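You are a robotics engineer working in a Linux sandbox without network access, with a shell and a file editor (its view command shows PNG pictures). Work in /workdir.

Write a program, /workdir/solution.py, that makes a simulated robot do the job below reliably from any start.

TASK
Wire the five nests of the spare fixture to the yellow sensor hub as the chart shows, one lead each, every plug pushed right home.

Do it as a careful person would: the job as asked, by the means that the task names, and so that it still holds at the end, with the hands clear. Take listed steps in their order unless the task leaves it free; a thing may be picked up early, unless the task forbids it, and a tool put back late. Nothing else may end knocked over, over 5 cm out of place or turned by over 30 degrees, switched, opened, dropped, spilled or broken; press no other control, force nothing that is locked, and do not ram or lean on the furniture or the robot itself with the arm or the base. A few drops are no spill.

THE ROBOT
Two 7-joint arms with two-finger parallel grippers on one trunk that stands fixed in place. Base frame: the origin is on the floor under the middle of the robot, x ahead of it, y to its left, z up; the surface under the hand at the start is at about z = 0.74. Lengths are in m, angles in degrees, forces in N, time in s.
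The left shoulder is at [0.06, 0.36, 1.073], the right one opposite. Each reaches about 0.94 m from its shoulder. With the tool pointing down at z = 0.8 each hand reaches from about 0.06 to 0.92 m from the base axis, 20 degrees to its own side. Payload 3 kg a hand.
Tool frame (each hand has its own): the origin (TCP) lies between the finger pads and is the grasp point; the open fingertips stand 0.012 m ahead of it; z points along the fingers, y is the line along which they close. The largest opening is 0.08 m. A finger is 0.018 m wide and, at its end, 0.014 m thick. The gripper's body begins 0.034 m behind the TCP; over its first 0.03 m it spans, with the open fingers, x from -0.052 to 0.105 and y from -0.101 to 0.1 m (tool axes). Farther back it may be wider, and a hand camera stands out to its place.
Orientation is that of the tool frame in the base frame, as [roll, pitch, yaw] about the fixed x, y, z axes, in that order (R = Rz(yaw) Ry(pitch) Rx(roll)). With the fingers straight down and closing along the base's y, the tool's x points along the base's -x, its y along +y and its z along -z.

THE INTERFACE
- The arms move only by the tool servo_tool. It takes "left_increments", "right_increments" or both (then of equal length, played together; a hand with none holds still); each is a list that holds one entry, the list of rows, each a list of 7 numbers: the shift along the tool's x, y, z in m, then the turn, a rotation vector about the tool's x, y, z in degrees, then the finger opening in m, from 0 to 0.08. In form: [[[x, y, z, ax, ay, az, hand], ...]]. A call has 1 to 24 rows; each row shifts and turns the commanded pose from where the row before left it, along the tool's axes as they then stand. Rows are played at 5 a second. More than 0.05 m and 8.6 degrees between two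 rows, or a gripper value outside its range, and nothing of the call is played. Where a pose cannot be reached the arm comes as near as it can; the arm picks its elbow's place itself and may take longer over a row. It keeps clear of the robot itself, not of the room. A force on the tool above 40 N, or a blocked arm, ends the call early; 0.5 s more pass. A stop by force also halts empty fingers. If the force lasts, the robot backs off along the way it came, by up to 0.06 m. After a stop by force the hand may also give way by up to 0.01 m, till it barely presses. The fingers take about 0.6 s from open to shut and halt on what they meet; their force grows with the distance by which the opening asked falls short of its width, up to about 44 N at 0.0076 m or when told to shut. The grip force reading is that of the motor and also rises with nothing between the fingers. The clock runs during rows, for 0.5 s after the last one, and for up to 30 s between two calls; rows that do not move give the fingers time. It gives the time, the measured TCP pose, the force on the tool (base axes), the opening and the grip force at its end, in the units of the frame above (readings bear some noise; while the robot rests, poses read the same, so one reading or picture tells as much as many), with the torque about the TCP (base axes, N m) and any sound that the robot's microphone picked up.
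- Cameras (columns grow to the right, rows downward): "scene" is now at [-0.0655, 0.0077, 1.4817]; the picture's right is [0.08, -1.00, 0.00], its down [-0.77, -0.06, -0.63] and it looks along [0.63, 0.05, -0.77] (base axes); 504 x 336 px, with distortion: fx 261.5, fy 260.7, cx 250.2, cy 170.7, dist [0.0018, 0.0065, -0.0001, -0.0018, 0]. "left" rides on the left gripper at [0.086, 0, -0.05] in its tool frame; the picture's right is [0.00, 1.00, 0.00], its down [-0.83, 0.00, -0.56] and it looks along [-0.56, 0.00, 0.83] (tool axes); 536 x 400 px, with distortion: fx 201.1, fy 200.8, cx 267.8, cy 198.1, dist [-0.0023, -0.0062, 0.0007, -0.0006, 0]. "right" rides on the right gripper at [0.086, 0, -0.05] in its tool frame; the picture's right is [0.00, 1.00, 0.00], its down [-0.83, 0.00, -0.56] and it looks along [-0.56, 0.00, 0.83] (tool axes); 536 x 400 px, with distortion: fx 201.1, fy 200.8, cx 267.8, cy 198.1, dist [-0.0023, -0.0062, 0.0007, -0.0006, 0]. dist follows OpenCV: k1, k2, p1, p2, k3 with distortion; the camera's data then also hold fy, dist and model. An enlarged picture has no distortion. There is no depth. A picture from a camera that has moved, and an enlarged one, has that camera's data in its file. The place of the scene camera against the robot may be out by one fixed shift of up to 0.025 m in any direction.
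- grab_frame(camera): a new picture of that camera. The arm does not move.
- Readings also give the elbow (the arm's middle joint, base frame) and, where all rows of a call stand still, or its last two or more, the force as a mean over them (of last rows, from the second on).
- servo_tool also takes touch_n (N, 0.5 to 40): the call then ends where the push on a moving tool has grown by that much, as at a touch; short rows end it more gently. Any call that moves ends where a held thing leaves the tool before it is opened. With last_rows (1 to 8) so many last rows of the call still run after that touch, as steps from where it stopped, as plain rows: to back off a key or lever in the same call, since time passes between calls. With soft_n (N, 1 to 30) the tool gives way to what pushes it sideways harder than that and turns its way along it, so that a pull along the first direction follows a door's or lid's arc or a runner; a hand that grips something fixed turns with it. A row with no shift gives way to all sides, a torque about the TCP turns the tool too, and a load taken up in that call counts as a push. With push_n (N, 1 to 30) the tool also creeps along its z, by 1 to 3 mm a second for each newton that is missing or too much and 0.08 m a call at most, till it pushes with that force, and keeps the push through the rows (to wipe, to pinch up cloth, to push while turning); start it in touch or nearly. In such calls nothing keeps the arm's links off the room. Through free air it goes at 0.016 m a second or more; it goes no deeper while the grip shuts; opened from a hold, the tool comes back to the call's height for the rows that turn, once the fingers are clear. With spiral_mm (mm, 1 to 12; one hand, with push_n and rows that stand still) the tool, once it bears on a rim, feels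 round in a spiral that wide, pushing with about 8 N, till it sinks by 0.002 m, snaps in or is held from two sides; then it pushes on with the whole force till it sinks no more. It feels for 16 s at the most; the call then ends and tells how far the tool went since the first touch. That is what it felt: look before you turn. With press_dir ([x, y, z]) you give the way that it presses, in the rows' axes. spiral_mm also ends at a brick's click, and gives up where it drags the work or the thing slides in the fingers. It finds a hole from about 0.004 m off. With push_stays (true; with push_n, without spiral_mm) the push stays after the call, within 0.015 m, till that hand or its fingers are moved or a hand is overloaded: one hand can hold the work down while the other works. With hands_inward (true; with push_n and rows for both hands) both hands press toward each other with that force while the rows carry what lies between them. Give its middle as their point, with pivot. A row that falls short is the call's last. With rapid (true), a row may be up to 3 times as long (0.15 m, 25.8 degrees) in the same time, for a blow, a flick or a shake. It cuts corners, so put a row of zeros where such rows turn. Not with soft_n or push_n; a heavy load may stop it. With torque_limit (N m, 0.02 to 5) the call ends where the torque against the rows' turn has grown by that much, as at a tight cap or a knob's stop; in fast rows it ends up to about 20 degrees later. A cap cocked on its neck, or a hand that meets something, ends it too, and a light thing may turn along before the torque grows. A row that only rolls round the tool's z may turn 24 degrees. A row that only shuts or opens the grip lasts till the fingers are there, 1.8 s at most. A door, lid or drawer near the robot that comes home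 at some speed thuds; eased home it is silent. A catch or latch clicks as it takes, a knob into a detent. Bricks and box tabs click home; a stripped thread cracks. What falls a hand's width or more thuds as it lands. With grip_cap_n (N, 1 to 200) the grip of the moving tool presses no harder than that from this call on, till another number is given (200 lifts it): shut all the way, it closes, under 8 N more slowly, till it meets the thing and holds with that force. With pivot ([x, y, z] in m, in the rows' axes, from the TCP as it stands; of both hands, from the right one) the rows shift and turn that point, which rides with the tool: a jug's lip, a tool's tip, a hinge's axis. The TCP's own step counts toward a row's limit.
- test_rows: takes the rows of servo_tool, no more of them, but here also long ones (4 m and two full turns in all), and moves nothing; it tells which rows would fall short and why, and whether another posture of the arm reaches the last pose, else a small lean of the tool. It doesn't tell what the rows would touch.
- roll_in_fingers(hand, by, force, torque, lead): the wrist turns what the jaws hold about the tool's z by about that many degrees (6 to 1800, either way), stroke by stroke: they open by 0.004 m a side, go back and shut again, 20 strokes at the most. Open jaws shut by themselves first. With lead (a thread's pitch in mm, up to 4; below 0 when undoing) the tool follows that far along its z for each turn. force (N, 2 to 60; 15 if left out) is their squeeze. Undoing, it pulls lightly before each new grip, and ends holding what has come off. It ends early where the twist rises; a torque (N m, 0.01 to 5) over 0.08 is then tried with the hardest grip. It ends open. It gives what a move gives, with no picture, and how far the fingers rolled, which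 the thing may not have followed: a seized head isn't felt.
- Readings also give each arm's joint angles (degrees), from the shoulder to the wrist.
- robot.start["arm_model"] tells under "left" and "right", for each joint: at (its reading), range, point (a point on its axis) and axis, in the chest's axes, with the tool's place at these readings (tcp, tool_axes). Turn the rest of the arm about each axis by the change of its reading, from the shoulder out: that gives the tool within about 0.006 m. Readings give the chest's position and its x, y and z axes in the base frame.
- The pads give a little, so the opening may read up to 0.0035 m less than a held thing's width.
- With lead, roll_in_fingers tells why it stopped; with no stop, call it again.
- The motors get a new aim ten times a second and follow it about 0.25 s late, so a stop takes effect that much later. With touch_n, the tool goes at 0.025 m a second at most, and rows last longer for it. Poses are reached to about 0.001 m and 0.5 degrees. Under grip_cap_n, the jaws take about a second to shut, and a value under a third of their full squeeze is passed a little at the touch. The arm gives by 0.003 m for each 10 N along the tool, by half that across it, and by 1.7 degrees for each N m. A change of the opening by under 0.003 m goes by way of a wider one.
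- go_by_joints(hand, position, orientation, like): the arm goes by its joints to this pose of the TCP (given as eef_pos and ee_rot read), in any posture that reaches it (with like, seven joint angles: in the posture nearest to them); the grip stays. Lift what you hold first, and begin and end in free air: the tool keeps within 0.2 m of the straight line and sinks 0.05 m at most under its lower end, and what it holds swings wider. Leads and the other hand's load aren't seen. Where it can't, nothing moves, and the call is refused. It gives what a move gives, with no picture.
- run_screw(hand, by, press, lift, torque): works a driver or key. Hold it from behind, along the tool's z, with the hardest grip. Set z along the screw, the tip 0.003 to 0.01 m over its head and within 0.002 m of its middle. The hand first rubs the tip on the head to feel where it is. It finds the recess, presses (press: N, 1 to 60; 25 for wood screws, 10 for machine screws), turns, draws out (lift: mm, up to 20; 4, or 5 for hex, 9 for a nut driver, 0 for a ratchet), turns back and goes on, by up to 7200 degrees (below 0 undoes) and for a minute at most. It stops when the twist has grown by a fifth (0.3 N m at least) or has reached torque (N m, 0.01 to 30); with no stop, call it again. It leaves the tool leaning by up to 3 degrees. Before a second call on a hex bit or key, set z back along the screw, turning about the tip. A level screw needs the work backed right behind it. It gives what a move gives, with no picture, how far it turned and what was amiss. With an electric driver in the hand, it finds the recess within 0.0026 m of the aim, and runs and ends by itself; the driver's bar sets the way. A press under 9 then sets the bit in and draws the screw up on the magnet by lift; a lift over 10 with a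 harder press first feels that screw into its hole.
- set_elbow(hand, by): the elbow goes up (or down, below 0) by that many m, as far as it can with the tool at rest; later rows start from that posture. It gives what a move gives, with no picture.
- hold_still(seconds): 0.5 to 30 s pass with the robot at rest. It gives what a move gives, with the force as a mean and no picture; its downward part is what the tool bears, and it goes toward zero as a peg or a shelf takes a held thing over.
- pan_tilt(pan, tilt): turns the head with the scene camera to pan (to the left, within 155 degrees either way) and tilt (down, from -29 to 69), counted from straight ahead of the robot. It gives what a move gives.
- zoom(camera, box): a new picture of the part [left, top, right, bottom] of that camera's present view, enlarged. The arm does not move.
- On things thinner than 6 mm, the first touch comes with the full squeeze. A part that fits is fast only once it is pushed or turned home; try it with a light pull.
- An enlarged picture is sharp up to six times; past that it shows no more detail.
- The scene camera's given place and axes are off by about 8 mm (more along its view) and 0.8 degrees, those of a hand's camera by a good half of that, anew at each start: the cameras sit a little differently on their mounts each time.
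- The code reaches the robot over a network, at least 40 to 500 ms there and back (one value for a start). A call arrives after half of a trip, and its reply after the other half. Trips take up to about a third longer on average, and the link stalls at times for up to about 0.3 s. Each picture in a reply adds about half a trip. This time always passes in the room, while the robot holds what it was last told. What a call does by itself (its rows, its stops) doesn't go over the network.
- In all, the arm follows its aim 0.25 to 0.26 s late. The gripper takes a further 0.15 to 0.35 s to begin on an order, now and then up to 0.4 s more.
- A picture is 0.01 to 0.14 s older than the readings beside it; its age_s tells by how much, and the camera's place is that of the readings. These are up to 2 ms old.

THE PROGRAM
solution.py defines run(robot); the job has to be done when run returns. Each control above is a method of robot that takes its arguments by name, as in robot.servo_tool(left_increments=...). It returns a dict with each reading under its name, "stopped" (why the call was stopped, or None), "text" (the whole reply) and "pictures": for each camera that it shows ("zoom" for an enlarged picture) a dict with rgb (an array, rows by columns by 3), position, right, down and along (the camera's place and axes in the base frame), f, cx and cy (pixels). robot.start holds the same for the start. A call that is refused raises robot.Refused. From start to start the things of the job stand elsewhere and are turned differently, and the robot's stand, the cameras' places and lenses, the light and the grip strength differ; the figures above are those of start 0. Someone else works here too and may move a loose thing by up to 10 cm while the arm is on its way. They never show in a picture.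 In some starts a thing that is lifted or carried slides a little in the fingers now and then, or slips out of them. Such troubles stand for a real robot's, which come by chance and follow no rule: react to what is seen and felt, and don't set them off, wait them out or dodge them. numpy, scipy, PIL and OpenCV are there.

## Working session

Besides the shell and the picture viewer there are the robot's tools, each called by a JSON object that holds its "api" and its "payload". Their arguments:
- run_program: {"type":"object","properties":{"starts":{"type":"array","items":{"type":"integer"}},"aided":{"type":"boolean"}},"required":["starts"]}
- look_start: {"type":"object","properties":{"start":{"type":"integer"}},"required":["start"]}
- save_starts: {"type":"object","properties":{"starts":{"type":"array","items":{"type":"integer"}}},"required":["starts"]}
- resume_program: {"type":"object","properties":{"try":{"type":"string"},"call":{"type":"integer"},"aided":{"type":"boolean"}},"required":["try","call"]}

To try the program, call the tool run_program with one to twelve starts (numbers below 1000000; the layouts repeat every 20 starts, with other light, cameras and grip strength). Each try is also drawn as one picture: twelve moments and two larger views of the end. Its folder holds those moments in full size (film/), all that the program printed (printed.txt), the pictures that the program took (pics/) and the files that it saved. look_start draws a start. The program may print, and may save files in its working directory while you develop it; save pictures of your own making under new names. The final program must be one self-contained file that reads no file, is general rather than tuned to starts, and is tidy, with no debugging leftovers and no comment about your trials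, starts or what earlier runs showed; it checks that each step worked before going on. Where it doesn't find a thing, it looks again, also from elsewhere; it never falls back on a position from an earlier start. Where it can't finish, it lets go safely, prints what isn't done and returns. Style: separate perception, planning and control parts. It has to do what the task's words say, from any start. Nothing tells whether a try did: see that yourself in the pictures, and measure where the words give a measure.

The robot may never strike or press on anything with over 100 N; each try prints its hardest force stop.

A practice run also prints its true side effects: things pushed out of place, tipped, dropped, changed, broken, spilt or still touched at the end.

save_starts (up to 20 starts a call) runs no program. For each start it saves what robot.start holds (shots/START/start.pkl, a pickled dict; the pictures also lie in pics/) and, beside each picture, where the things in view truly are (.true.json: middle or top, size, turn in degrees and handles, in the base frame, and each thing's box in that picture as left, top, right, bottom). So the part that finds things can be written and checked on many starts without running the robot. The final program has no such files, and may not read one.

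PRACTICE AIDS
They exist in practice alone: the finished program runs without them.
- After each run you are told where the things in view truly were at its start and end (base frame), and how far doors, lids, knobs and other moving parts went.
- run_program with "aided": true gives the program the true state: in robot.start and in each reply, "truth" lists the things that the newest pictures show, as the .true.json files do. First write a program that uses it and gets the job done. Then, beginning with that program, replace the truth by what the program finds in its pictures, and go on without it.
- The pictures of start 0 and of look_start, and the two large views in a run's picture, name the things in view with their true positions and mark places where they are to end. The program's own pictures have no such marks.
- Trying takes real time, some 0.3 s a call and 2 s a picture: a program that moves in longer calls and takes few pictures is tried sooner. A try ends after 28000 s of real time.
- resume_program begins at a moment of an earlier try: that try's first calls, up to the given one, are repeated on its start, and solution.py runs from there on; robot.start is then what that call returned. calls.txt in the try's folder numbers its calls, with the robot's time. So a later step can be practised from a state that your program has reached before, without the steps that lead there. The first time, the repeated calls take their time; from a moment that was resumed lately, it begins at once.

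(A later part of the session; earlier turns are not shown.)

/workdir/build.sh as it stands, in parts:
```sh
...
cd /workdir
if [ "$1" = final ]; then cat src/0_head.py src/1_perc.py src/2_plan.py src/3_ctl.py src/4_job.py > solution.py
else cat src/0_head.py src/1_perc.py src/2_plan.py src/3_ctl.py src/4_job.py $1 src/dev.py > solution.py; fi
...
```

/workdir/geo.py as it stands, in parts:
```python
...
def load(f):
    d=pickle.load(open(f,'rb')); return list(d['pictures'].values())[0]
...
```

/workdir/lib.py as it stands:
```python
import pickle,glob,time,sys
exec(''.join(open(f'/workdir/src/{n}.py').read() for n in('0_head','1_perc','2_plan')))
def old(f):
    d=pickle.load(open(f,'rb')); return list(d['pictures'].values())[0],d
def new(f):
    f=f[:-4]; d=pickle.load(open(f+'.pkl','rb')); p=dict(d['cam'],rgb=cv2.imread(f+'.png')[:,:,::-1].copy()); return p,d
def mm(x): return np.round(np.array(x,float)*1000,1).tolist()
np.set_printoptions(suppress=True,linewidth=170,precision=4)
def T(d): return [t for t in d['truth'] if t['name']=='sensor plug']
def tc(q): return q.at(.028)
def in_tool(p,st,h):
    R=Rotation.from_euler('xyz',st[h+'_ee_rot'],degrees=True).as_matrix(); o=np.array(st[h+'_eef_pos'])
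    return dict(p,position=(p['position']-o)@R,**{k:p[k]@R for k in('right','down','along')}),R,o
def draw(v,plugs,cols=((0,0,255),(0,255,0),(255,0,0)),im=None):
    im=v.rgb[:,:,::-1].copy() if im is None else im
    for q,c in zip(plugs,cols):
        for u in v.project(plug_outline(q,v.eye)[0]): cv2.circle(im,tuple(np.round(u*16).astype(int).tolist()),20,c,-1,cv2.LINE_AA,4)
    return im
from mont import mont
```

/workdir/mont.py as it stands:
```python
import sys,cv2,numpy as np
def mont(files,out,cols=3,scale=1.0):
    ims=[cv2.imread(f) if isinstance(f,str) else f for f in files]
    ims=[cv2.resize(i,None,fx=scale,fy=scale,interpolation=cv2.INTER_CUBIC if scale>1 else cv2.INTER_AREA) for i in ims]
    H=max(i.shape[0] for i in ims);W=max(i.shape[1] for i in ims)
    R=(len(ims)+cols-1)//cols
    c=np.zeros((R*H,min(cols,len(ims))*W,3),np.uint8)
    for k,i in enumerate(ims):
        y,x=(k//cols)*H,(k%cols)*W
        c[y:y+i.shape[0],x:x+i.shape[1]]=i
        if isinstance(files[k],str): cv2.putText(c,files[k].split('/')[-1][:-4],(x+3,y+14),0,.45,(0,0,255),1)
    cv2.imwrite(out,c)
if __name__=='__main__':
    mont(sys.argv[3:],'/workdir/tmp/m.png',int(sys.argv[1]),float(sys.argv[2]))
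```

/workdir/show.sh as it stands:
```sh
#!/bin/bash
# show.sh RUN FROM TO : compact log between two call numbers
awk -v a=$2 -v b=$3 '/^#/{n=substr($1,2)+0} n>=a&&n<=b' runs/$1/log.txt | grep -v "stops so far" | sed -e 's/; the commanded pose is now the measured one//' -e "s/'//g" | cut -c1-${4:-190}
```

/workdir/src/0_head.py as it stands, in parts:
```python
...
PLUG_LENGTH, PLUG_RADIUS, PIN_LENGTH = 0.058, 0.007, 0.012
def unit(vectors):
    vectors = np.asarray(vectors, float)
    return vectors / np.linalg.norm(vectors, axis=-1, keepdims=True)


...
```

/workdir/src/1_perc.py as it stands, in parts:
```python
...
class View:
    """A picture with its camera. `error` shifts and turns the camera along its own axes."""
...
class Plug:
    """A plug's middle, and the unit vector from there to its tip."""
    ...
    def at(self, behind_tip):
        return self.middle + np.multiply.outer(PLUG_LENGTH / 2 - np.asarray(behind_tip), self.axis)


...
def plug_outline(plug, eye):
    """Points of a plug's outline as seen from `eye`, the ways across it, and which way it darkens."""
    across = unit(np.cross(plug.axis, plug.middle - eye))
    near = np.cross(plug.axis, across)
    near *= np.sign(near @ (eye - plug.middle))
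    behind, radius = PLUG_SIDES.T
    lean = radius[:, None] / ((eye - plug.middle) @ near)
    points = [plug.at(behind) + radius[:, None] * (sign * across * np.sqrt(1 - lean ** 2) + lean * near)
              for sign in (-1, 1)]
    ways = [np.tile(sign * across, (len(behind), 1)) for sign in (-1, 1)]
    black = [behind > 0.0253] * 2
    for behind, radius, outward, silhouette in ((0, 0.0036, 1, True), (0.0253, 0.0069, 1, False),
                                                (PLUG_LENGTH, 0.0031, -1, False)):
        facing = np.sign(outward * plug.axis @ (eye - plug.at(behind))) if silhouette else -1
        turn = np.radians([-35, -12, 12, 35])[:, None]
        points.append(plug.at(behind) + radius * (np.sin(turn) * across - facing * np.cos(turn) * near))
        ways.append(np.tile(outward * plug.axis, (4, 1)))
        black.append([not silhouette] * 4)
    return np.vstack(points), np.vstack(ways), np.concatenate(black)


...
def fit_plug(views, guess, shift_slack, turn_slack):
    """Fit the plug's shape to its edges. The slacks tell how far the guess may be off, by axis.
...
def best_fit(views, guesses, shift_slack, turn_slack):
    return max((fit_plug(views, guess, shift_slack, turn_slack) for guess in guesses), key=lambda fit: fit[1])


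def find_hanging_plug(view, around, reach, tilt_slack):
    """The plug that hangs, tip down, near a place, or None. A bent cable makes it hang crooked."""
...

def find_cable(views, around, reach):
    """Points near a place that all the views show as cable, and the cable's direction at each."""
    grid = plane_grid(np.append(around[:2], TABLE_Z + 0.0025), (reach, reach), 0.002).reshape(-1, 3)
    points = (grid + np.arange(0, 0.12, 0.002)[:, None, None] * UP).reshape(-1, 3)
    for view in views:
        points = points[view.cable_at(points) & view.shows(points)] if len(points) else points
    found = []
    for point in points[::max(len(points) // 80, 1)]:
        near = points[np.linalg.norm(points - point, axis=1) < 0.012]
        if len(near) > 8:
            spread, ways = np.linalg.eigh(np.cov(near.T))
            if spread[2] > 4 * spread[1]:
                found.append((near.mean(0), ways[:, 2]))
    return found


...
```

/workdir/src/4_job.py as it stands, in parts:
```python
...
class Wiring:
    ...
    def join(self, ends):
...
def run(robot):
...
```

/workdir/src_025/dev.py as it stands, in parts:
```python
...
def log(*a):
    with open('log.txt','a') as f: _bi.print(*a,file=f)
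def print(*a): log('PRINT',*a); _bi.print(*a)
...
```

```bash
cd /workdir && ./show.sh 027_start131 370 415 220; ls runs/027_start131/p | sed -n '/^03[6-9]\|^04[01]/p' | grep png
```

```text
#370 t737.8 catch/steady_plug/glide  L8 [507,396,1090] F[0,1,0] g80.0 J[41,-31,-52,140,7,55,-61]
 HANG 0372 None [([0.577, 0.236, 1.012], 3)]
 HANG 0374 [548.4, 305.3, 1020.7] err[11.4, -26.5, -7.2] ax[-0.04, 0.23] 
 HANG 0376 [539.4, 324.3, 1024.5] err[2.2, -4.2, -2.4] ax[-0.19, 0.48] 
 HANG 0378 [542.5, 309.7, 1033.0] err[-43.7, 90.2, 19.2] ax[-0.2, 0.5] 
 HANG 0380 None [([0.606, 0.177, 1.02], 9)]
 HANG 0382 [542.6, 300.4, 1032.9] err[-44.3, 85.3, 17.9] ax[0.11, -0.14] 
 HANG 0384 [541.4, 302.5, 1028.4] err[-31.5, 60.4, 14.4] ax[0.07, -0.1] 
 HANG 0386 [546.0, 286.6, 1019.2] err[-5.0, 4.8, 1.3] ax[-0.04, 0.16] 
 HANG 0388 [541.6, 273.9, 1018.4] err[-4.4, 0.1, 0.4] ax[-0.05, 0.12] 
 HANG 0390 None [([0.587, 0.256, 1.014], 6)]
 HANG 0392 None [([0.607, 0.257, 1.015], 8)]
PRINT nest 4 to hub B: from close by, no plug is seen to hang still
#394 t767.2 catch/park/glide  L13 [448,500,1100] F[0,0,0] g80.0 J[31,-36,-44,138,-26,70,-87]
#395 t769.1 catch/park go_by_joints{hand: left} L0 [450,500,1100] F[0,0,0] g80.0 J[-6,-25,-11,139,-5,65,-105]
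#397 t772.6 catch/sight_plug/glide  L9 [528,329,1197] F[-1,1,-1] g80.0 J[3,-11,-10,114,27,88,-90]
 HANG 0399 [549.1, 234.2, 1069.4] err[-13.9, 8.2, 53.4] ax[-0.05, 0.04] exp[529.9, 205.8, 1145.5] 
#400 t776.8 catch/steady_plug/glide  L8 [523,302,1096] F[0,0,0] g80.0 J[2,-19,-4,139,35,55,-70]
 HANG 0402 [554.8, 272.2, 1034.2] err[-18.9, 28.3, 19.2] ax[0.31, 0.06] 
 HANG 0404 [532.6, 299.4, 1048.7] err[-41.1, 55.1, 33.8] ax[0.35, -0.35] 
 HANG 0406 [527.3, 306.8, 1051.4] err[-46.3, 62.4, 36.6] ax[0.38, -0.34] 
 HANG 0408 [521.5, 317.3, 1056.1] err[-52.1, 73.1, 41.2] ax[0.46, -0.27] 
 HANG 0410 [525.3, 308.2, 1051.9] err[-48.5, 64.4, 37.0] ax[0.25, 0.11] 
Traceback (most recent call last):
  File "solution.py", line 1623, in run
    try: main(_SPY)
         ~~~~^^^^^^
  File "solution.py", line 1537, in run
    wiring.wire_all()
    ~~~~~~~~~~~~~~~^^
  File "solution.py", line 1125, in wire_all
    self.join(max(self.unfinished(), key=lambda ends: len(self.filled.intersection(ends))))
    ~~~~~~~~~^^^^^^^^^^^^^^^^^^^^^^^^^^^^^^^^^^^^^^^^^^^^^^^^^^^^^^^^^^^^^^^^^^^^^^^^^^^^^^
  File "solution.py", line 1136, in join
    self.next_step()
    ~~~~~~~~~~~~~~^^
  File "solution.py", line 1159, in next_step
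    self.catch(OTHER[holders[0]])
    ~~~~~~~~~~^^^^^^^^^^^^^^^^^^^
  File "solution.py", line 1393, in catch
    plug = self.steady_plug(usual, self.sight_plug(sideways, retries))
  File "solution.py", line 1373, in steady_plug
    plug = find_hanging_plug(self.cameras.around(hand, place, (0.015, 0.015, reach + 0.025)), place, reach, 12)
  File "solution.py", line 1597, in g
    r=f(*a,**k); after(r,*a); return r
  File "solution.py", line 478, in find_hanging_plug
    plug, _ = best_fit([view], [tilted(guess, view.eye, n * tilt_slack) for n in (0, -1.3, -2.6, 1.5)], *slacks)
              ~~~~~~~~^^^^^^^^^^^^^^^^^^^^^^^^^^^^^^^^^^^^^^^^^^^^^^^^^^^^^^^^^^^^^^^^^^^^^^^^^^^^^^^^^^^^^^^^^^
  File "solution.py", line 461, in best_fit
    return max((fit_plug(views, guess, shift_slack, turn_slack) for guess in guesses), key=lambda fit: fit[1])
  File "solution.py", line 461, in <genexpr>
    return max((fit_plug(views, guess, shift_slack, turn_slack) for guess in guesses), key=lambda fit: fit[1])
                ~~~~~~~~^^^^^^^^^^^^^^^^^^^^^^^^^^^^^^^^^^^^^^^
  File "solution.py", line 423, in fit_plug
    q = q - np.linalg.lstsq(np.vstack([slopes * trust[:, None], np.eye(6)]),
            ~~~~~~~~~~~~~~~^^^^^^^^^^^^^^^^^^^^^^^^^^^^^^^^^^^^^^^^^^^^^^^^^
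numpy.linalg.LinAlgError: SVD did not converge in Linear Least Squares

END 786.3
0369_catch-sight_plug_left.png
0372_catch-steady_plug_left.png
0374_catch-steady_plug_left.png
0376_catch-steady_plug_left.png
0378_catch-steady_plug_left.png
0380_catch-steady_plug_left.png
0382_catch-steady_plug_left.png
0384_catch-steady_plug_left.png
0386_catch-steady_plug_left.png
0388_catch-steady_plug_left.png
0390_catch-steady_plug_left.png
0392_catch-steady_plug_left.png
0399_catch-sight_plug_left.png
0402_catch-steady_plug_left.png
0404_catch-steady_plug_left.png
0406_catch-steady_plug_left.png
0408_catch-steady_plug_left.png
0410_catch-steady_plug_left.png
0412_catch-steady_plug_left.png
```

```bash
cd /workdir && ./show.sh 027_start131 335 370 200; cd runs/027_start131/p; python3 ../../../mont.py 4 0.6 0369*png 0372*png 0378*png 0382*png 0390*png 0399*png 0402*png 0404*png 0406*png 0408*png 0410*png 0412*png
```

```text
#336 t672.4 catch/glide  R8 [594,204,1006] F[-1,0,0] g13.4 J[31,32,17,94,-4,22,-32]
#338 t678.3 hand_over/glide  L21 [579,358,1210] F[0,1,0] g13.8 J[65,-46,-62,129,-1,47,-152] R21 [580,100,1211] F[0,0,0] g13.4 J[-18,7,62,110,21,21,-131]
#339 t683.3 hand_over/glide  L22 [528,206,1078] F[0,0,-1] g13.8 J[83,-48,-75,145,43,32,-110] R22 [605,260,1439] F[0,0,0] g13.4 J[23,35,43,53,-37,29,-165]
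#340 t684.9 hand_over/grip  L3 [528,206,1078] F[1,0,1] g25.7 J[83,-48,-75,145,43,33,-110]
#342 t688.9 hand_over/grip  L3 [528,206,1078] F[0,0,-1] g79.9 J[83,-48,-75,145,43,33,-110]
#344 t692.8 catch/sight_plug/glide  L11 [528,328,1107] F[0,0,0] g79.9 J[60,-22,-61,126,11,70,-82]
 HANG 0346 [531.3, 218.7, 1034.4] err[0.3, -3.2, -1.6] ax[-0.02, 0.09] exp[529.9, 205.8, 1055.5] 
#347 t697.1 catch/steady_plug/glide  L8 [502,288,1061] F[-1,0,-1] g79.9 J[47,-29,-45,147,13,42,-54]
 HANG 0349 [531.4, 224.4, 1036.1] err[0.4, -0.5, 0.1] ax[-0.01, 0.04] 
 HANG 0351 [531.3, 225.9, 1036.1] err[0.3, -0.1, 0.1] ax[-0.01, 0.04] 
 HANG 0353 [531.3, 225.8, 1036.1] err[0.3, -0.1, 0.1] ax[-0.01, 0.04] 
 TURN left near side -1 30 -0.05 -0.05
#354 t704.0 catch/glide  L9 [548,239,1047] F[0,0,-1] g79.9 J[57,-16,-48,139,22,40,-56]
#355 t707.0 catch/glide  L8 [531,225,1047] F[0,1,0] g31.4 J[56,-18,-45,142,20,39,-53]
#356 t708.5 catch/grip  L3 [531,225,1047] F[0,-1,0] g14.3 J[56,-18,-45,142,20,39,-53]
 HELD 0358 left [7.0, 0.3, 11.0] slant 26.8 tilt 10 true [6.5, 0.2, 11.8] tilt 11
#359 t712.5 catch/glide  L8 [532,225,1062] F[0,-1,1] g6.5 J[65,-13,-56,130,20,61,-80]
#361 t718.6 hand_over/glide  L22 [581,357,1210] F[1,-5,0] g6.5 J[66,-47,-62,129,-3,45,-150] R22 [580,98,1211] F[-1,5,0] g13.4 J[-20,8,63,110,20,21,-130]
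#362 t723.6 hand_over/glide  L22 [531,205,1168] F[0,0,0] g6.5 J[76,-47,-63,141,40,38,-98] R22 [608,258,1440] F[-1,-1,-1] g13.4 J[22,35,44,52,-38,30,-165]
#363 t725.5 hand_over/grip  L3 [531,205,1168] F[0,0,-1] g25.6 J[76,-47,-63,141,40,38,-98]
#365 t729.6 hand_over/grip  L3 [531,205,1167] F[-1,0,1] g80.0 J[76,-47,-63,141,40,37,-98]
#367 t733.4 catch/sight_plug/glide  L11 [528,329,1106] F[0,0,-2] g80.0 J[61,-23,-62,126,11,71,-81]
 HANG 0369 [535.1, 327.7, 1063.0] err[1.1, -0.2, -0.0] ax[0.04, 0.03] exp[529.9, 205.8, 1055.5] 
#370 t737.8 catch/steady_plug/glide  L8 [507,396,1090] F[0,1,0] g80.0 J[41,-31,-52,140,7,55,-61]
 HANG 0372 None [([0.577, 0.236, 1.012], 3)]
 HANG 0374 [548.4, 305.3, 1020.7] err[11.4, -26.5, -7.2] ax[-0.04, 0.23] 
 HANG 0376 [539.4, 324.3, 1024.5] err[2.2, -4.2, -2.4] ax[-0.19, 0.48] 
 HANG 0378 [542.5, 309.7, 1033.0] err[-43.7, 90.2, 19.2] ax[-0.2, 0.5] 
 HANG 0380 None [([0.606, 0.177, 1.02], 9)]
 HANG 0382 [542.6, 300.4, 1032.9] err[-44.3, 85.3, 17.9] ax[0.11, -0.14] 
 HANG 0384 [541.4, 302.5, 1028.4] err[-31.5, 60.4, 14.4] ax[0.07, -0.1] 
 HANG 0386 [546.0, 286.6, 1019.2] err[-5.0, 4.8, 1.3] ax[-0.04, 0.16] 
 HANG 0388 [541.6, 273.9, 1018.4] err[-4.4, 0.1, 0.4] ax[-0.05, 0.12] 
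 HANG 0390 None [([0.587, 0.256, 1.014], 6)]
 HANG 0392 None [([0.607, 0.257, 1.015], 8)]
PRINT nest 4 to hub B: from close by, no plug is seen to hang still
```

View /workdir/tmp/m.png

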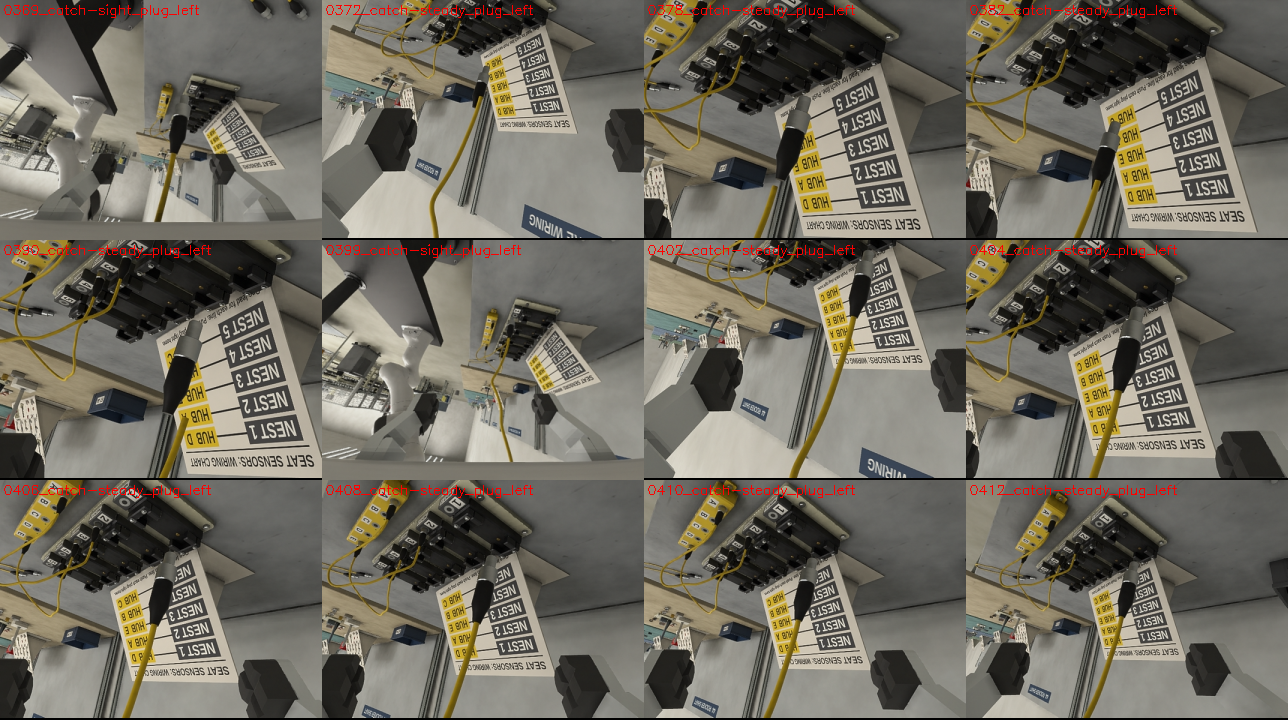

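```bash
cd /workdir && grep -n "PRINT" runs/027_start122/log.txt | cut -c1-120; ./show.sh 027_start122 915 1030 150 | grep -v TEXT | cut -c1-130; ./show.sh 027_start137 450 475 150| cut -c1-130
```

```text
411:PRINT nest 5 to hub C: the cable has no room round it
428:PRINT nest 5 to hub C: the cable has no room round it
461:PRINT nest 5 to hub C: the lead is caught fast
483:PRINT nest 5 to hub C: the cable has no room round it
506:PRINT nest 5 to hub C: the cable has no room round it
523:PRINT nest 5 to hub C: the cable has no room round it
550:PRINT nest 5 to hub C: the lead is caught fast
573:PRINT nest 5 to hub C: the cable has no room round it
596:PRINT nest 5 to hub C: the cable has no room round it
669:PRINT nest 5 to hub C: the caught plug does not lie well in the fingers
693:PRINT nest 5 to hub C: the caught plug does not lie well in the fingers
721:PRINT nest 5 to hub C: the caught plug does not lie well in the fingers
740:PRINT nest 5 to hub C: the caught plug does not lie well in the fingers
869:PRINT All five leads are wired.
#915 t1825.2 catch/steady_plug/glide  R10 [517,213,1013] F[0,1,0] g80.0 J[85,35,-35,90,-12,48,54]
 HANG 0917 [599.7, 212.4, 985.4] err[-3.4, 0.4, -0.6] ax[-0.09, -0.02] 
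 HANG 0919 [599.5, 212.5, 985.4] err[-3.6, 0.5, -0.6] ax[-0.08, -0.02] 
 HANG 0921 [601.9, 212.7, 986.0] err[-1.0, 0.7, -0.0] ax[0.09, -0.01] 
#922 t1832.8 catch/glide  R11 [596,234,997] F[0,-1,0] g80.0 J[69,50,-28,62,-3,60,44]
#923 t1835.6 catch/glide  R8 [600,212,996] F[0,0,0] g32.0 J[70,46,-29,70,-4,56,44]
#924 t1837.2 catch/grip  R3 [600,212,996] F[0,0,1] g0.0 J[70,47,-29,70,-4,56,44]
 HELD 0926 right None true [-14.4, -2.2, 21.4] tilt 12
#927 t1840.6 catch/grip  R3 [600,212,996] F[-1,0,0] g79.9 J[70,47,-29,70,-4,56,44]
#928 t1843.2 catch/glide  R10 [527,222,1012] F[0,0,1] g79.9 J[83,38,-34,85,-10,50,52]
#929 t1845.8 catch/glide  R10 [538,171,1012] F[0,0,0] g79.9 J[68,22,-21,108,-9,20,9]
PRINT nest 5 to hub C: the caught plug does not lie well in the fingers
#931 t1847.9 catch/park/rise/glide  R2 [538,172,1030] F[0,0,0] g79.9 J[68,21,-21,108,-10,22,8]
#932 t1851.5 catch/park/glide  R15 [494,-164,1066] F[1,-1,0] g79.9 J[55,-21,-30,144,-16,39,-33]
#933 t1855.1 catch/park/glide  R15 [450,-499,1102] F[0,0,-1] g79.9 J[40,-41,-50,137,-32,74,-82]
#934 t1857.2 catch/park go_by_joints{hand: right} R0 [450,-500,1099] F[0,0,-1] g79.9 J[-7,-25,-11,139,-5,65,-104]
#936 t1861.5 catch/sight_plug/glide  R13 [502,-205,1109] F[-1,0,0] g79.9 J[10,-21,5,138,15,51,-77]
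#937 t1864.7 catch/sight_plug/glide  R13 [554,91,1116] F[0,-1,0] g79.9 J[21,7,20,114,12,29,-48]
 HANG 0939 [591.9, 254.4, 971.4] err[5.1, 26.3, -14.6] ax[0.14, -0.11] exp[597.9, 206.8, 1064.4] 
#940 t1869.7 catch/steady_plug/glide  R12 [530,214,998] F[0,1,0] g79.9 J[51,27,0,101,-28,25,24]
 HANG 0942 [601.0, 211.6, 985.7] err[-1.8, -0.4, -0.3] ax[0.2, 0.0] 
 HANG 0944 [601.1, 211.7, 985.6] err[-1.7, -0.3, -0.4] ax[0.2, 0.0] 
 HANG 0946 [601.1, 211.7, 985.6] err[-1.7, -0.3, -0.4] ax[0.2, 0.0] 
 TURN right far side 1 70 0.22 0.22
#947 t1877.1 catch/steady_plug/glide  R10 [528,222,1012] F[0,0,0] g79.9 J[64,33,-10,84,-29,53,63]
 HANG 0949 [595.1, 212.1, 984.7] err[-7.1, 0.1, -1.3] ax[-0.19, -0.01] 
 HANG 0951 [594.7, 212.3, 984.7] err[-7.4, 0.3, -1.3] ax[-0.19, -0.0] 
 HANG 0953 [597.7, 212.3, 984.6] err[-4.4, 0.3, -1.4] ax[-0.11, -0.01] 
#954 t1884.3 catch/glide  R9 [592,234,993] F[0,1,1] g79.9 J[57,47,-7,62,-21,62,51]
#955 t1887.1 catch/glide  R8 [596,212,993] F[0,-1,0] g32.6 J[56,43,-7,69,-22,59,51]
#956 t1888.7 catch/grip  R3 [596,212,993] F[0,0,0] g0.2 J[56,43,-7,69,-22,59,51]
 HELD 0958 right None true [-15.5, -6.0, 19.3] tilt 12
#959 t1892.1 catch/grip  R3 [596,212,993] F[0,0,0] g80.1 J[56,43,-7,69,-22,59,51]
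#960 t1894.7 catch/glide  R10 [522,222,1011] F[0,0,0] g80.1 J[64,33,-9,85,-29,54,63]
#961 t1897.3 catch/glide  R10 [533,172,1012] F[0,0,1] g80.1 J[48,21,0,108,-27,23,21]
PRINT nest 5 to hub C: the caught plug does not lie well in the fingers
#963 t1899.4 catch/park/rise/glide  R2 [533,172,1029] F[0,0,1] g80.1 J[48,19,0,107,-26,25,19]
#964 t1903.0 catch/park/glide  R15 [492,-165,1064] F[0,0,0] g80.1 J[32,-19,-7,145,-2,38,-43]
#965 t1906.6 catch/park/glide  R15 [450,-501,1097] F[1,0,0] g80.1 J[19,-30,-35,139,-18,67,-94]
#966 t1908.2 catch/park go_by_joints{hand: right} R0 [450,-500,1100] F[0,0,0] g80.1 J[-6,-25,-11,139,-5,64,-105]
#968 t1914.7 catch/sight_plug/glide  R24 [610,41,1008] F[0,0,-1] g80.1 J[23,17,13,116,23,19,-65]
 HANG 0970 [601.8, 222.9, 984.7] err[-0.0, 10.8, -1.3] ax[0.2, -0.08] exp[597.9, 206.8, 974.4] 
#971 t1919.5 catch/steady_plug/glide  R11 [540,184,1012] F[0,0,0] g80.1 J[65,24,-18,106,-12,21,11]
 HANG 0973 [589.8, 202.4, 986.0] err[-13.4, -11.0, 0.1] ax[-0.18, -0.33] 
 HANG 0975 [601.2, 212.4, 985.1] err[-1.7, -0.7, -0.9] ax[0.09, -0.09] 
 HANG 0977 [601.3, 212.4, 985.1] err[-1.6, -0.7, -0.9] ax[0.09, -0.09] 
 HANG 0979 [583.0, 198.8, 986.8] err[-20.3, -14.5, 0.9] ax[-0.29, -0.34] 
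 HANG 0981 [582.9, 198.9, 986.7] err[-20.3, -14.5, 0.9] ax[-0.29, -0.33] 
 HANG 0983 [584.6, 200.3, 986.5] err[-18.7, -13.0, 0.6] ax[-0.28, -0.32] 
 TURN right far side 1 70 -0.43 -0.17
#984 t1931.8 catch/steady_plug/glide  R10 [509,208,1013] F[0,0,0] g80.1 J[82,32,-30,91,-17,49,57]
 HANG 0986 [582.3, 212.1, 985.8] err[-21.0, -0.9, -0.1] ax[-0.38, -0.02] 
 HANG 0988 [602.1, 213.2, 984.9] err[-0.8, 0.2, -1.1] ax[0.07, -0.01] 
 HANG 0990 [584.4, 212.4, 985.7] err[-19.0, -0.6, -0.2] ax[-0.35, -0.01] 
 HANG 0992 [581.7, 212.1, 985.9] err[-21.7, -0.9, 0.0] ax[-0.38, -0.02] 
 HANG 0994 [580.7, 211.9, 985.9] err[-22.6, -1.1, 0.0] ax[-0.39, -0.02] 
#995 t1942.3 catch/glide  R10 [580,234,992] F[0,0,0] g80.1 J[69,48,-24,66,-7,59,46]
#996 t1945.3 catch/glide  R8 [584,213,992] F[1,0,-1] g32.0 J[69,44,-25,73,-8,56,46]
#997 t1947.0 catch/grip  R3 [584,213,992] F[-1,-1,0] g0.0 J[69,44,-25,73,-8,56,46]
 HELD 0999 right None true [-17.9, -9.4, 18.2] tilt 11
#1000 t1950.3 catch/grip  R3 [584,213,992] F[0,-1,0] g79.7 J[69,44,-25,73,-8,56,46]
#1001 t1952.9 catch/glide  R10 [509,222,1013] F[0,-2,0] g79.7 J[82,35,-30,88,-16,51,57]
#1002 t1955.5 catch/glide  R10 [520,172,1013] F[0,0,0] g79.7 J[68,20,-19,111,-16,20,15]
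PRINT nest 5 to hub C: the caught plug does not lie well in the fingers
#1004 t1957.6 catch/park/rise/glide  R2 [520,172,1030] F[0,0,0] g79.7 J[68,19,-19,110,-16,22,14]
#1005 t1961.2 catch/park/glide  R15 [484,-165,1064] F[0,0,0] g79.7 J[55,-23,-30,145,-17,39,-32]
#1006 t1964.8 catch/park/glide  R15 [449,-501,1099] F[0,0,0] g79.7 J[40,-41,-51,137,-32,74,-82]
#1007 t1967.0 catch/park go_by_joints{hand: right} R0 [450,-500,1100] F[0,0,0] g79.7 J[-6,-25,-11,139,-5,65,-105]
#1009 t1973.5 catch/sight_plug/glide  R24 [609,42,1096] F[0,0,0] g79.7 J[21,10,14,112,19,30,-59]
 HANG 1011 [602.2, 229.1, 978.2] err[0.4, 17.1, -7.8] ax[0.21, -0.04] exp[597.9, 206.8, 1064.4] 
#1012 t1978.7 catch/steady_plug/glide  R13 [540,189,1004] F[0,0,0] g79.7 J[55,24,-6,104,-23,23,19]
 HANG 1014 [600.3, 211.9, 985.1] err[-1.6, -1.2, -0.9] ax[0.09, -0.09] 
 HANG 1016 [600.1, 211.7, 985.2] err[-1.8, -1.3, -0.8] ax[0.1, -0.08] 
 HANG 1018 [600.1, 211.7, 985.2] err[-1.8, -1.4, -0.8] ax[0.1, -0.08] 
 TURN right far side 1 30 0.08 0.08
#1019 t1985.6 catch/glide  R8 [582,226,993] F[0,-1,0] g79.7 J[52,34,-4,90,-20,27,15]
#1020 t1988.7 catch/glide  R8 [599,212,992] F[-1,-1,-1] g32.2 J[50,34,-4,90,-19,26,12]
#1021 t1990.5 catch/grip  R3 [599,212,992] F[0,0,1] g0.0 J[50,34,-4,90,-19,26,12]
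 HELD 1023 right None true [-6.2, -27.0, 19.8] tilt 12
#1024 t1993.8 catch/grip  R3 [599,212,992] F[0,0,0] g79.9 J[50,34,-4,90,-19,26,12]
#1025 t1996.4 catch/glide  R10 [538,172,1012] F[0,0,-1] g79.9 J[53,21,-5,108,-23,22,17]
#1026 t1997.4 catch/glide  R2 [538,172,1012] F[-1,0,1] g79.9 J[53,21,-5,108,-23,22,17]
PRINT nest 5 to hub C: the caught plug does not lie well in the fingers
#1028 t1999.5 lay_down/park/rise/glide  R2 [537,172,1029] F[1,0,0] g79.9 J[53,20,-5,107,-22,24,16]
#1029 t2003.1 lay_down/park/glide  R15 [492,-164,1064] F[0,0,0] g79.9 J[36,-19,-12,145,-4,38,-41]
#1030 t2006.7 lay_down/park/glide  R15 [447,-500,1099] F[0,1,0] g79.9 J[24,-33,-39,139,-21,68,-91]
#457 t1041.7 catch/glide  L5 [549,-197,993] F[0,0,0] g79.7 J[78,33,-33,112,-9,-10,17]
#458 t1044.9 catch/glide  L8 [566,-183,994] F[0,0,0] g31.6 J[73,32,-30,112,-11,-11,16]
#459 t1046.7 catch/grip  L3 [566,-183,994] F[0,1,-1] g0.1 J[73,32,-30,112,-11,-11,16]
 HELD 0461 left None true [-11.3, 1.1, 35.7] tilt 2
#462 t1050.8 catch/grip  L3 [566,-183,994] F[0,0,0] g79.4 J[73,32,-30,112,-11,-11,16]
#463 t1053.6 catch/glide  L10 [506,-145,1010] F[1,0,-1] g79.4 J[76,17,-28,118,-13,17,12]
#464 t1054.8 catch/glide  L2 [506,-145,1010] F[0,-1,1] g79.4 J[76,17,-28,118,-13,17,12]
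PRINT nest 1 to hub D: the caught plug does not lie well in the fingers
#466 t1057.4 catch/park/rise/glide  L2 [506,-145,1031] F[0,0,0] g79.4 J[76,15,-28,117,-13,19,12]
#467 t1061.0 catch/park/glide  L14 [478,178,1067] F[1,0,0] g79.4 J[62,-28,-38,147,-24,42,-28]
#468 t1064.6 catch/park/glide  L14 [448,501,1102] F[0,0,0] g79.4 J[46,-47,-54,137,-37,78,-77]
#469 t1067.2 catch/park go_by_joints{hand: left} L0 [451,500,1100] F[-1,1,0] g79.4 J[-6,-25,-11,139,-5,65,-105]
#471 t1071.9 catch/sight_plug/glide  L13 [504,204,1109] F[0,0,0] g79.4 J[10,-21,5,138,15,51,-77]
#472 t1075.2 catch/sight_plug/glide  L13 [558,-90,1118] F[0,-1,0] g79.4 J[22,7,20,113,12,29,-47]
 HANG 0474 [595.9, -216.7, 973.1] err[2.8, -11.6, -7.9] ax[-0.0, 0.1] exp[597.9, -206.8, 1064.4] 
#475 t1080.6 catch/steady_plug/glide  L10 [533,-177,1000] F[-1,0,1] g79.4 J[48,22,0,107,-29,22,23]
 HANG 0477 [592.6, -204.3, 981.2] err[-0.4, 0.7, 0.2] ax[0.04, 0.01] 
 HANG 0479 [592.4, -204.2, 981.1] err[-0.5, 0.8, 0.1] ax[0.04, 0.0] 
 HANG 0481 [592.4, -204.2, 981.1] err[-0.5, 0.8, 0.1] ax[0.04, 0.01] 
 TURN left far side 1 70 0.04 0.05
```

```bash
cd /workdir/runs/027_start122/p; ../../../show.sh 2>/dev/null; cd /workdir; ./show.sh 027_start137 476 457 100; ./show.sh 027_start137 436 457 130 | grep -v TEXT; cd runs/027_start122/p; python3 ../../../mont.py 4 0.6 0917*png 0926*png 0942*png 0949*png 0958*png 0973*png 0986*png 0999*png 1014*png 1023*png ../../027_start137/p/045[0-6]*png ../../027_start137/p/0461*png
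```

```text
#436 t989.4 pick/lift/glide {touch_n: 5} R11 [673,-391,852] F[0,1,0] g13.7 J[-15,29,13,113,-10,38,-196]
#437 t999.9 pick/lift/glide {touch_n: 5} R22 [636,-391,1067] F[0,1,0] g13.7 J[-20,0,17,123,0,44,-204]
#438 t1010.2 pick/lift/glide {touch_n: 5} R22 [600,-391,1279] F[0,0,-1] g13.6 J[-18,-18,12,115,7,57,-208]
#440 t1012.7 hold_up/park/glide  L2 [450,500,1100] F[-1,0,0] g79.7 J[8,-27,-25,139,-12,66,-99]
#441 t1017.7 hold_up/glide  R21 [604,-197,1440] F[-1,0,-1] g13.6 J[84,-42,-52,114,-8,26,-205]
#442 t1021.2 catch/sight_plug/glide  L13 [504,203,1064] F[-1,0,0] g79.7 J[26,-18,-9,143,10,43,-74]
#443 t1024.6 catch/sight_plug/glide  L13 [556,-91,1028] F[0,0,0] g79.7 J[39,13,3,118,22,18,-56]
 HANG 0445 [593.9, -208.8, 980.3] err[0.9, -3.7, -0.7] ax[0.02, 0.04] exp[597.9, -206.8, 974.4] 
#446 t1029.5 catch/steady_plug/glide  L8 [532,-168,1007] F[0,0,0] g79.7 J[72,22,-25,110,-8,19,8]
 HANG 0448 [592.6, -204.4, 981.4] err[-0.4, 0.7, 0.4] ax[0.03, 0.01] 
 HANG 0450 [577.4, -193.0, 982.3] err[-15.9, 12.2, 1.4] ax[-0.29, 0.23] 
 HANG 0452 [571.3, -187.9, 984.9] err[-21.3, 16.9, 4.0] ax[0.37, -0.23] 
 HANG 0454 [567.7, -184.5, 985.6] err[-24.9, 20.2, 4.7] ax[0.37, -0.3] 
 HANG 0456 [566.4, -183.2, 983.9] err[-26.3, 21.6, 3.0] ax[0.33, -0.18] 
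 TURN left far side 1 30 0.43 0.43
#457 t1041.7 catch/glide  L5 [549,-197,993] F[0,0,0] g79.7 J[78,33,-33,112,-9,-10,17]
```

View /workdir/tmp/m.png

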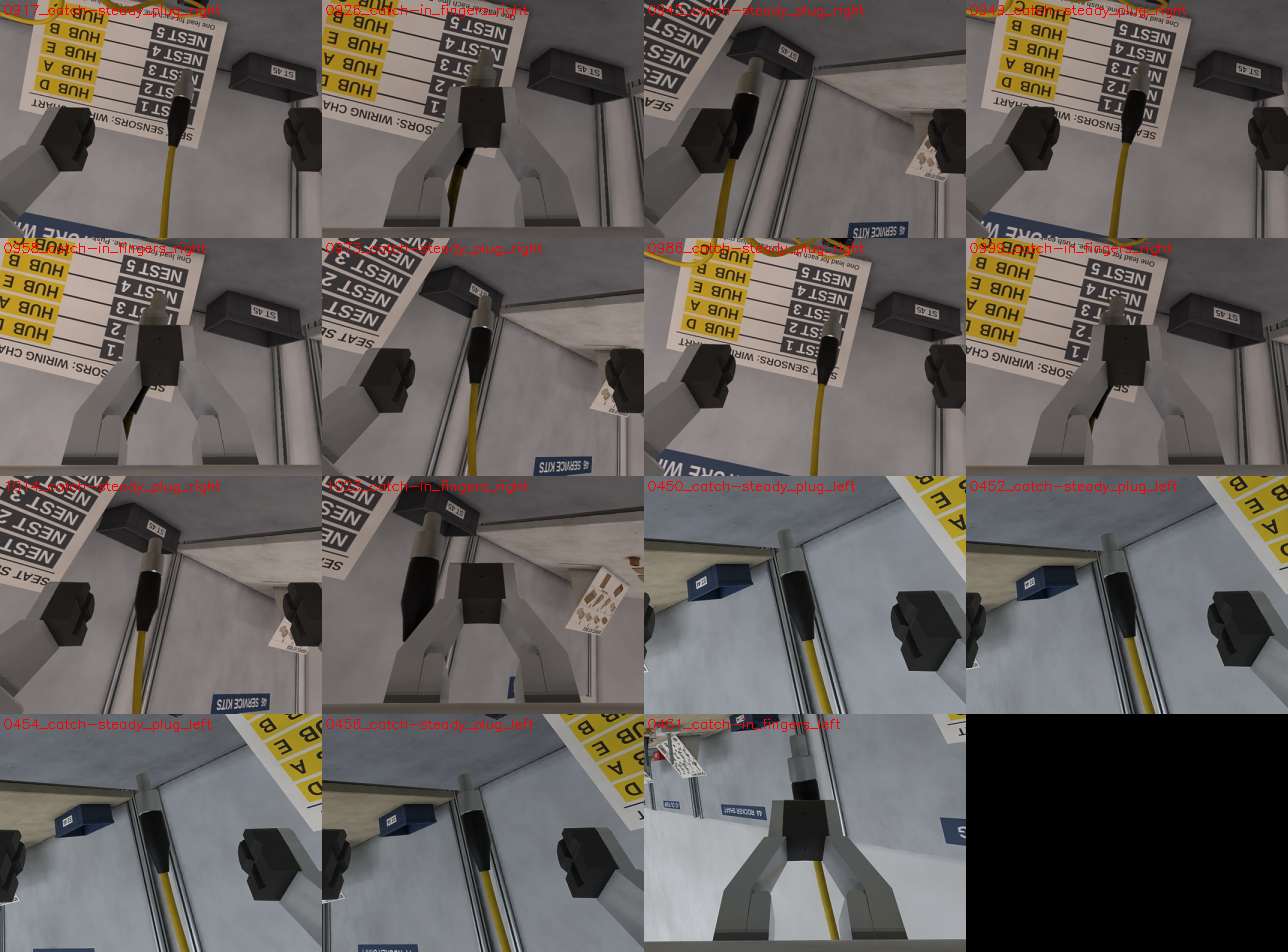

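```bash
cd /workdir && cp -r src src_027 && python3 - <<'E'
import re
p='src/1_perc.py'; s=open(p).read()
s=s.replace("""    lean = radius[:, None] / ((eye - plug.middle) @ near)
""","""    lean = radius[:, None] / max((eye - plug.middle) @ near, 0.01)
""")
s=s.replace('''def find_cable(views, around, reach):''','''def sight_line(view, plug):
    """The direction in which a view shows a plug's body."""
    return unit(unit(plug.at([0.0253, PLUG_LENGTH]) - view.eye).sum(0))


def cross_views(views, plugs):
    """The plug that fits two views from different sides, or None. Each alone leaves depth and tilt in doubt."""
    lines = np.array([sight_line(view, plug) for view, plug in zip(views, plugs)])
    across = np.eye(3) - lines[:, :, None] * lines[:, None]
    body = np.linalg.lstsq(np.vstack(across), np.concatenate([way @ view.eye for way, view in zip(across, views)]),
                           rcond=None)[0]
    axis = unit(np.cross(*np.cross(lines, [plug.axis for plug in plugs])))
    axis *= -np.sign(axis[2])
    plug, share = best_fit(views, [Plug(body + 0.0127 * axis, axis), *plugs], [0.005] * 3, [8] * 3)
    return plug if share > 0.4 else None


def find_cable(views, around, reach):''')
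open(p,'w').write(s)
E
cat > t25.py <<'E'
from lib import *
import re
from multiprocessing import Pool
def job(run):
    out=[]
    errs=pickle.load(open(run+'/bench.pkl','rb'))[2]
    L=open(run+'/log.txt').read().split('\n')
    groups=[];cur=None
    for l in L:
        if 'steady_plug/glide' in l:
            if cur is None or cur: cur=[]; groups.append(cur)
        elif l.startswith(' HANG') and 'exp' not in l and cur is not None:
            m=re.match(r' HANG (\d+) \[(.*?)\]',l)
            if m: cur.append((m.group(1),np.array(eval(m.group(2)))/1000))
        elif l.startswith('#') : cur=None; groups.append(None)
    for a,b in zip(groups,groups[1:]):
        if a and b:
            vs=[];ps=[]
            for n,pl in (a[-1],b[-1]):
                f=glob.glob(f'{run}/p/{n}*png')[0]; p,d=new(f); v=View(p,errs[f.split('_')[-1][:-4]])
                t=min(T(d),key=lambda t:np.linalg.norm(t['centre']-pl))
                vs.append(v); ps.append(find_hanging_plug(v,pl,.045,12))
            if None in ps: out.append(f'{run} {n} none'); continue
            r=cross_views(vs,ps)
            e=[np.linalg.norm(tc(q)-t['centre'])*1000 for q in ps]
            ang=np.degrees(np.arccos(sight_line(vs[0],ps[0])@sight_line(vs[1],ps[1])))
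            sh=r and fit_plug(vs,r,[.001]*3,[1]*3)[1]
            out.append(f"{run[5:]} {n} par{ang:.0f} single {e[0]:.1f} {e[1]:.1f} tilt {[round(np.degrees(np.arccos(-q.axis[2]))) for q in ps]} true {t['tilt']} "+(f"both {np.linalg.norm(tc(r)-t['centre'])*1000:.1f} tilt {np.degrees(np.arccos(-r.axis[2])):.0f} share {sh:.2f}" if r else 'NONE'))
    return out
with Pool(2) as P:
    for o in P.map(job,sorted(glob.glob('runs/027_*'))): print('\n'.join(o))
E
time python3 t25.py
```

```text
027_start120 0114 par68 single 1.1 1.3 tilt [2, 3] true 3 both 0.7 tilt 3 share 1.00
027_start120 0560 par38 single 4.3 1.3 tilt [11, 7] true 7 both 1.0 tilt 7 share 0.99
027_start121 0098 par66 single 1.6 1.9 tilt [3, 3] true 3 both 2.0 tilt 3 share 0.96
027_start121 0563 par31 single 2.0 1.3 tilt [16, 17] true 18 both 1.0 tilt 17 share 0.97
027_start121 0593 par38 single 1.8 1.5 tilt [17, 18] true 19 both 0.8 tilt 19 share 0.99
027_start122 0106 par69 single 0.6 1.2 tilt [6, 7] true 7 both 0.5 tilt 7 share 0.96
027_start122 0329 par67 single 1.2 1.1 tilt [1, 2] true 1 both 0.8 tilt 1 share 0.94
027_start122 0921 par36 single 34.8 1.3 tilt [42, 5] true 10 both 1.2 tilt 10 share 0.90
027_start122 0953 par27 single 0.9 13.8 tilt [12, 17] true 11 both 0.8 tilt 11 share 0.91
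027_start122 0994 par33 single 22.8 20.4 tilt [25, 21] true 12 both 0.9 tilt 11 share 0.99
027_start122 1117 par65 single 4.3 0.8 tilt [19, 21] true 21 both 4.4 tilt 21 share 0.86
027_start128 0098 par68 single 2.7 0.8 tilt [2, 2] true 3 both 1.0 tilt 3 share 0.89
027_start128 0248 par67 single 0.8 0.3 tilt [4, 3] true 3 both 0.6 tilt 3 share 0.99
027_start128 0597 par37 single 1.4 1.7 tilt [9, 10] true 9 both 1.0 tilt 9 share 0.99
027_start129 0104 par68 single 1.2 1.1 tilt [2, 2] true 3 both 1.0 tilt 3 share 0.99
027_start129 0275 par65 single 3.3 0.8 tilt [10, 10] true 10 both 1.2 tilt 10 share 0.94
027_start129 0416 par39 single 1.5 1.6 tilt [2, 2] true 2 both 1.6 tilt 2 share 0.97
027_start129 0715 par32 single 5.9 0.7 tilt [21, 4] true 3 both 1.1 tilt 3 share 0.90
027_start131 0104 par69 single 0.8 3.8 tilt [2, 9] true 3 both 1.0 tilt 3 share 0.97
027_start133 0100 par67 single 0.4 1.9 tilt [9, 11] true 10 both 0.4 tilt 10 share 0.97
027_start133 0351 par68 single 0.7 0.5 tilt [5, 6] true 6 both 0.8 tilt 6 share 0.99
027_start134 0100 par69 single 1.4 0.5 tilt [2, 4] true 3 both 0.6 tilt 3 share 0.80
027_start134 0327 par66 single 0.5 1.5 tilt [2, 5] true 2 both 0.5 tilt 2 share 0.97
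027_start135 0105 par65 single 1.8 1.3 tilt [4, 4] true 3 both 1.0 tilt 4 share 0.95
027_start135 0620 par62 single 33.1 0.4 tilt [32, 4] true 4 both 0.4 tilt 4 share 0.93
027_start136 0122 par69 single 1.8 1.4 tilt [5, 6] true 6 both 1.5 tilt 6 share 0.94
027_start136 0268 par37 single 2.2 1.5 tilt [21, 22] true 22 both 1.6 tilt 22 share 1.00
027_start136 0298 par31 single 1.1 0.9 tilt [10, 10] true 10 both 1.2 tilt 10 share 0.97
027_start137 0098 par69 single 1.1 1.0 tilt [3, 3] true 3 both 0.7 tilt 3 share 1.00
027_start137 0328 par69 single 1.5 20.2 tilt [2, 22] true 2 both 0.7 tilt 2 share 1.00
027_start137 0359 par38 single 5.0 1.5 tilt [9, 3] true 4 both 0.8 tilt 4 share 0.97
027_start137 0488 par37 single 1.0 2.2 tilt [2, 1] true 2 both 0.3 tilt 2 share 0.99
027_start138 0122 par71 single 0.8 1.6 tilt [13, 15] true 15 both 0.8 tilt 15 share 0.99
027_start138 0355 par68 single 0.9 1.5 tilt [2, 1] true 2 both 0.4 tilt 2 share 0.99
real	0m12.644s
user	0m21.169s
sys	0m0.446s
```

```bash
cd /workdir && cat > t26.py <<'E'
from lib import *
import re,collections
cnt=collections.Counter(); big=[]
for run in sorted(glob.glob('runs/02[4-7]_*')):
    L=open(run+'/log.txt').read().split('\n')
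    groups=[];cur=None
    for l in L:
        if 'steady_plug/glide' in l:
            if cur is None or cur: cur=[]; groups.append(cur)
        elif l.startswith(' HANG') and 'exp' not in l and cur is not None:
            m=re.match(r' HANG (\d+) (\[.*?\]) err(\[.*?\])',l)
            cur.append(m and (m.group(1),np.array(eval(m.group(2)))-eval(m.group(3))))
        elif l.startswith('#') : cur=None
    for g in groups:
        cnt[len(g)]+=1
        t=[x[1] for x in g if x]
        if len(t)>2:
            p=np.ptp(t[-3:],axis=0).max(); big.append(p)
            if len(g)>7: print(run[5:],g[0] and g[0][0],len(g),[int(np.linalg.norm(x-t[-1])) for x in t])
print(sorted(cnt.items())); print(np.percentile(big,[50,75,90,95,99]))
E
python3 t26.py
```

```text
026_start115 0265 8 [4, 1, 3, 4, 4, 2, 0, 0]
026_start115 0282 9 [5, 33, 28, 24, 23, 5, 0, 0, 0]
026_start115 0328 9 [10, 2, 9, 14, 11, 1, 4, 1, 0]
026_start115 0471 10 [6, 5, 7, 6, 3, 2, 4, 1, 2, 0]
026_start117 0388 9 [11, 15, 16, 5, 7, 3, 2, 2, 0]
026_start118 0240 8 [33, 21, 26, 19, 21, 1, 0, 0]
026_start118 0562 10 [2, 10, 3, 7, 3, 5, 5, 2, 2, 0]
027_start120 0096 10 [1, 0, 1, 1, 1, 1, 0, 0, 0, 0]
027_start131 0221 8 [8, 6, 4, 5, 4, 3, 0, 0]
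027_start131 None 11 [59, 56, 67, 71, 41, 9, 0]
027_start135 0595 9 [1, 3, 0, 0, 0, 0, 1, 0, 0]
027_start136 0066 14 [19, 4, 3, 0, 0, 0, 0, 0, 0, 0, 0, 0, 0, 0]
027_start136 0245 9 [10, 26, 29, 17, 0, 0, 0]
027_start136 0411 9 [5, 5, 1, 1, 0, 0, 0, 0, 0]
027_start136 0778 8 [28, 29, 24, 24, 0, 0, 0]
[(3, 204), (4, 13), (5, 14), (6, 10), (7, 2), (8, 4), (9, 6), (10, 3), (11, 1), (14, 1)]
[0.1  0.9  3.   4.1  5.45]
```

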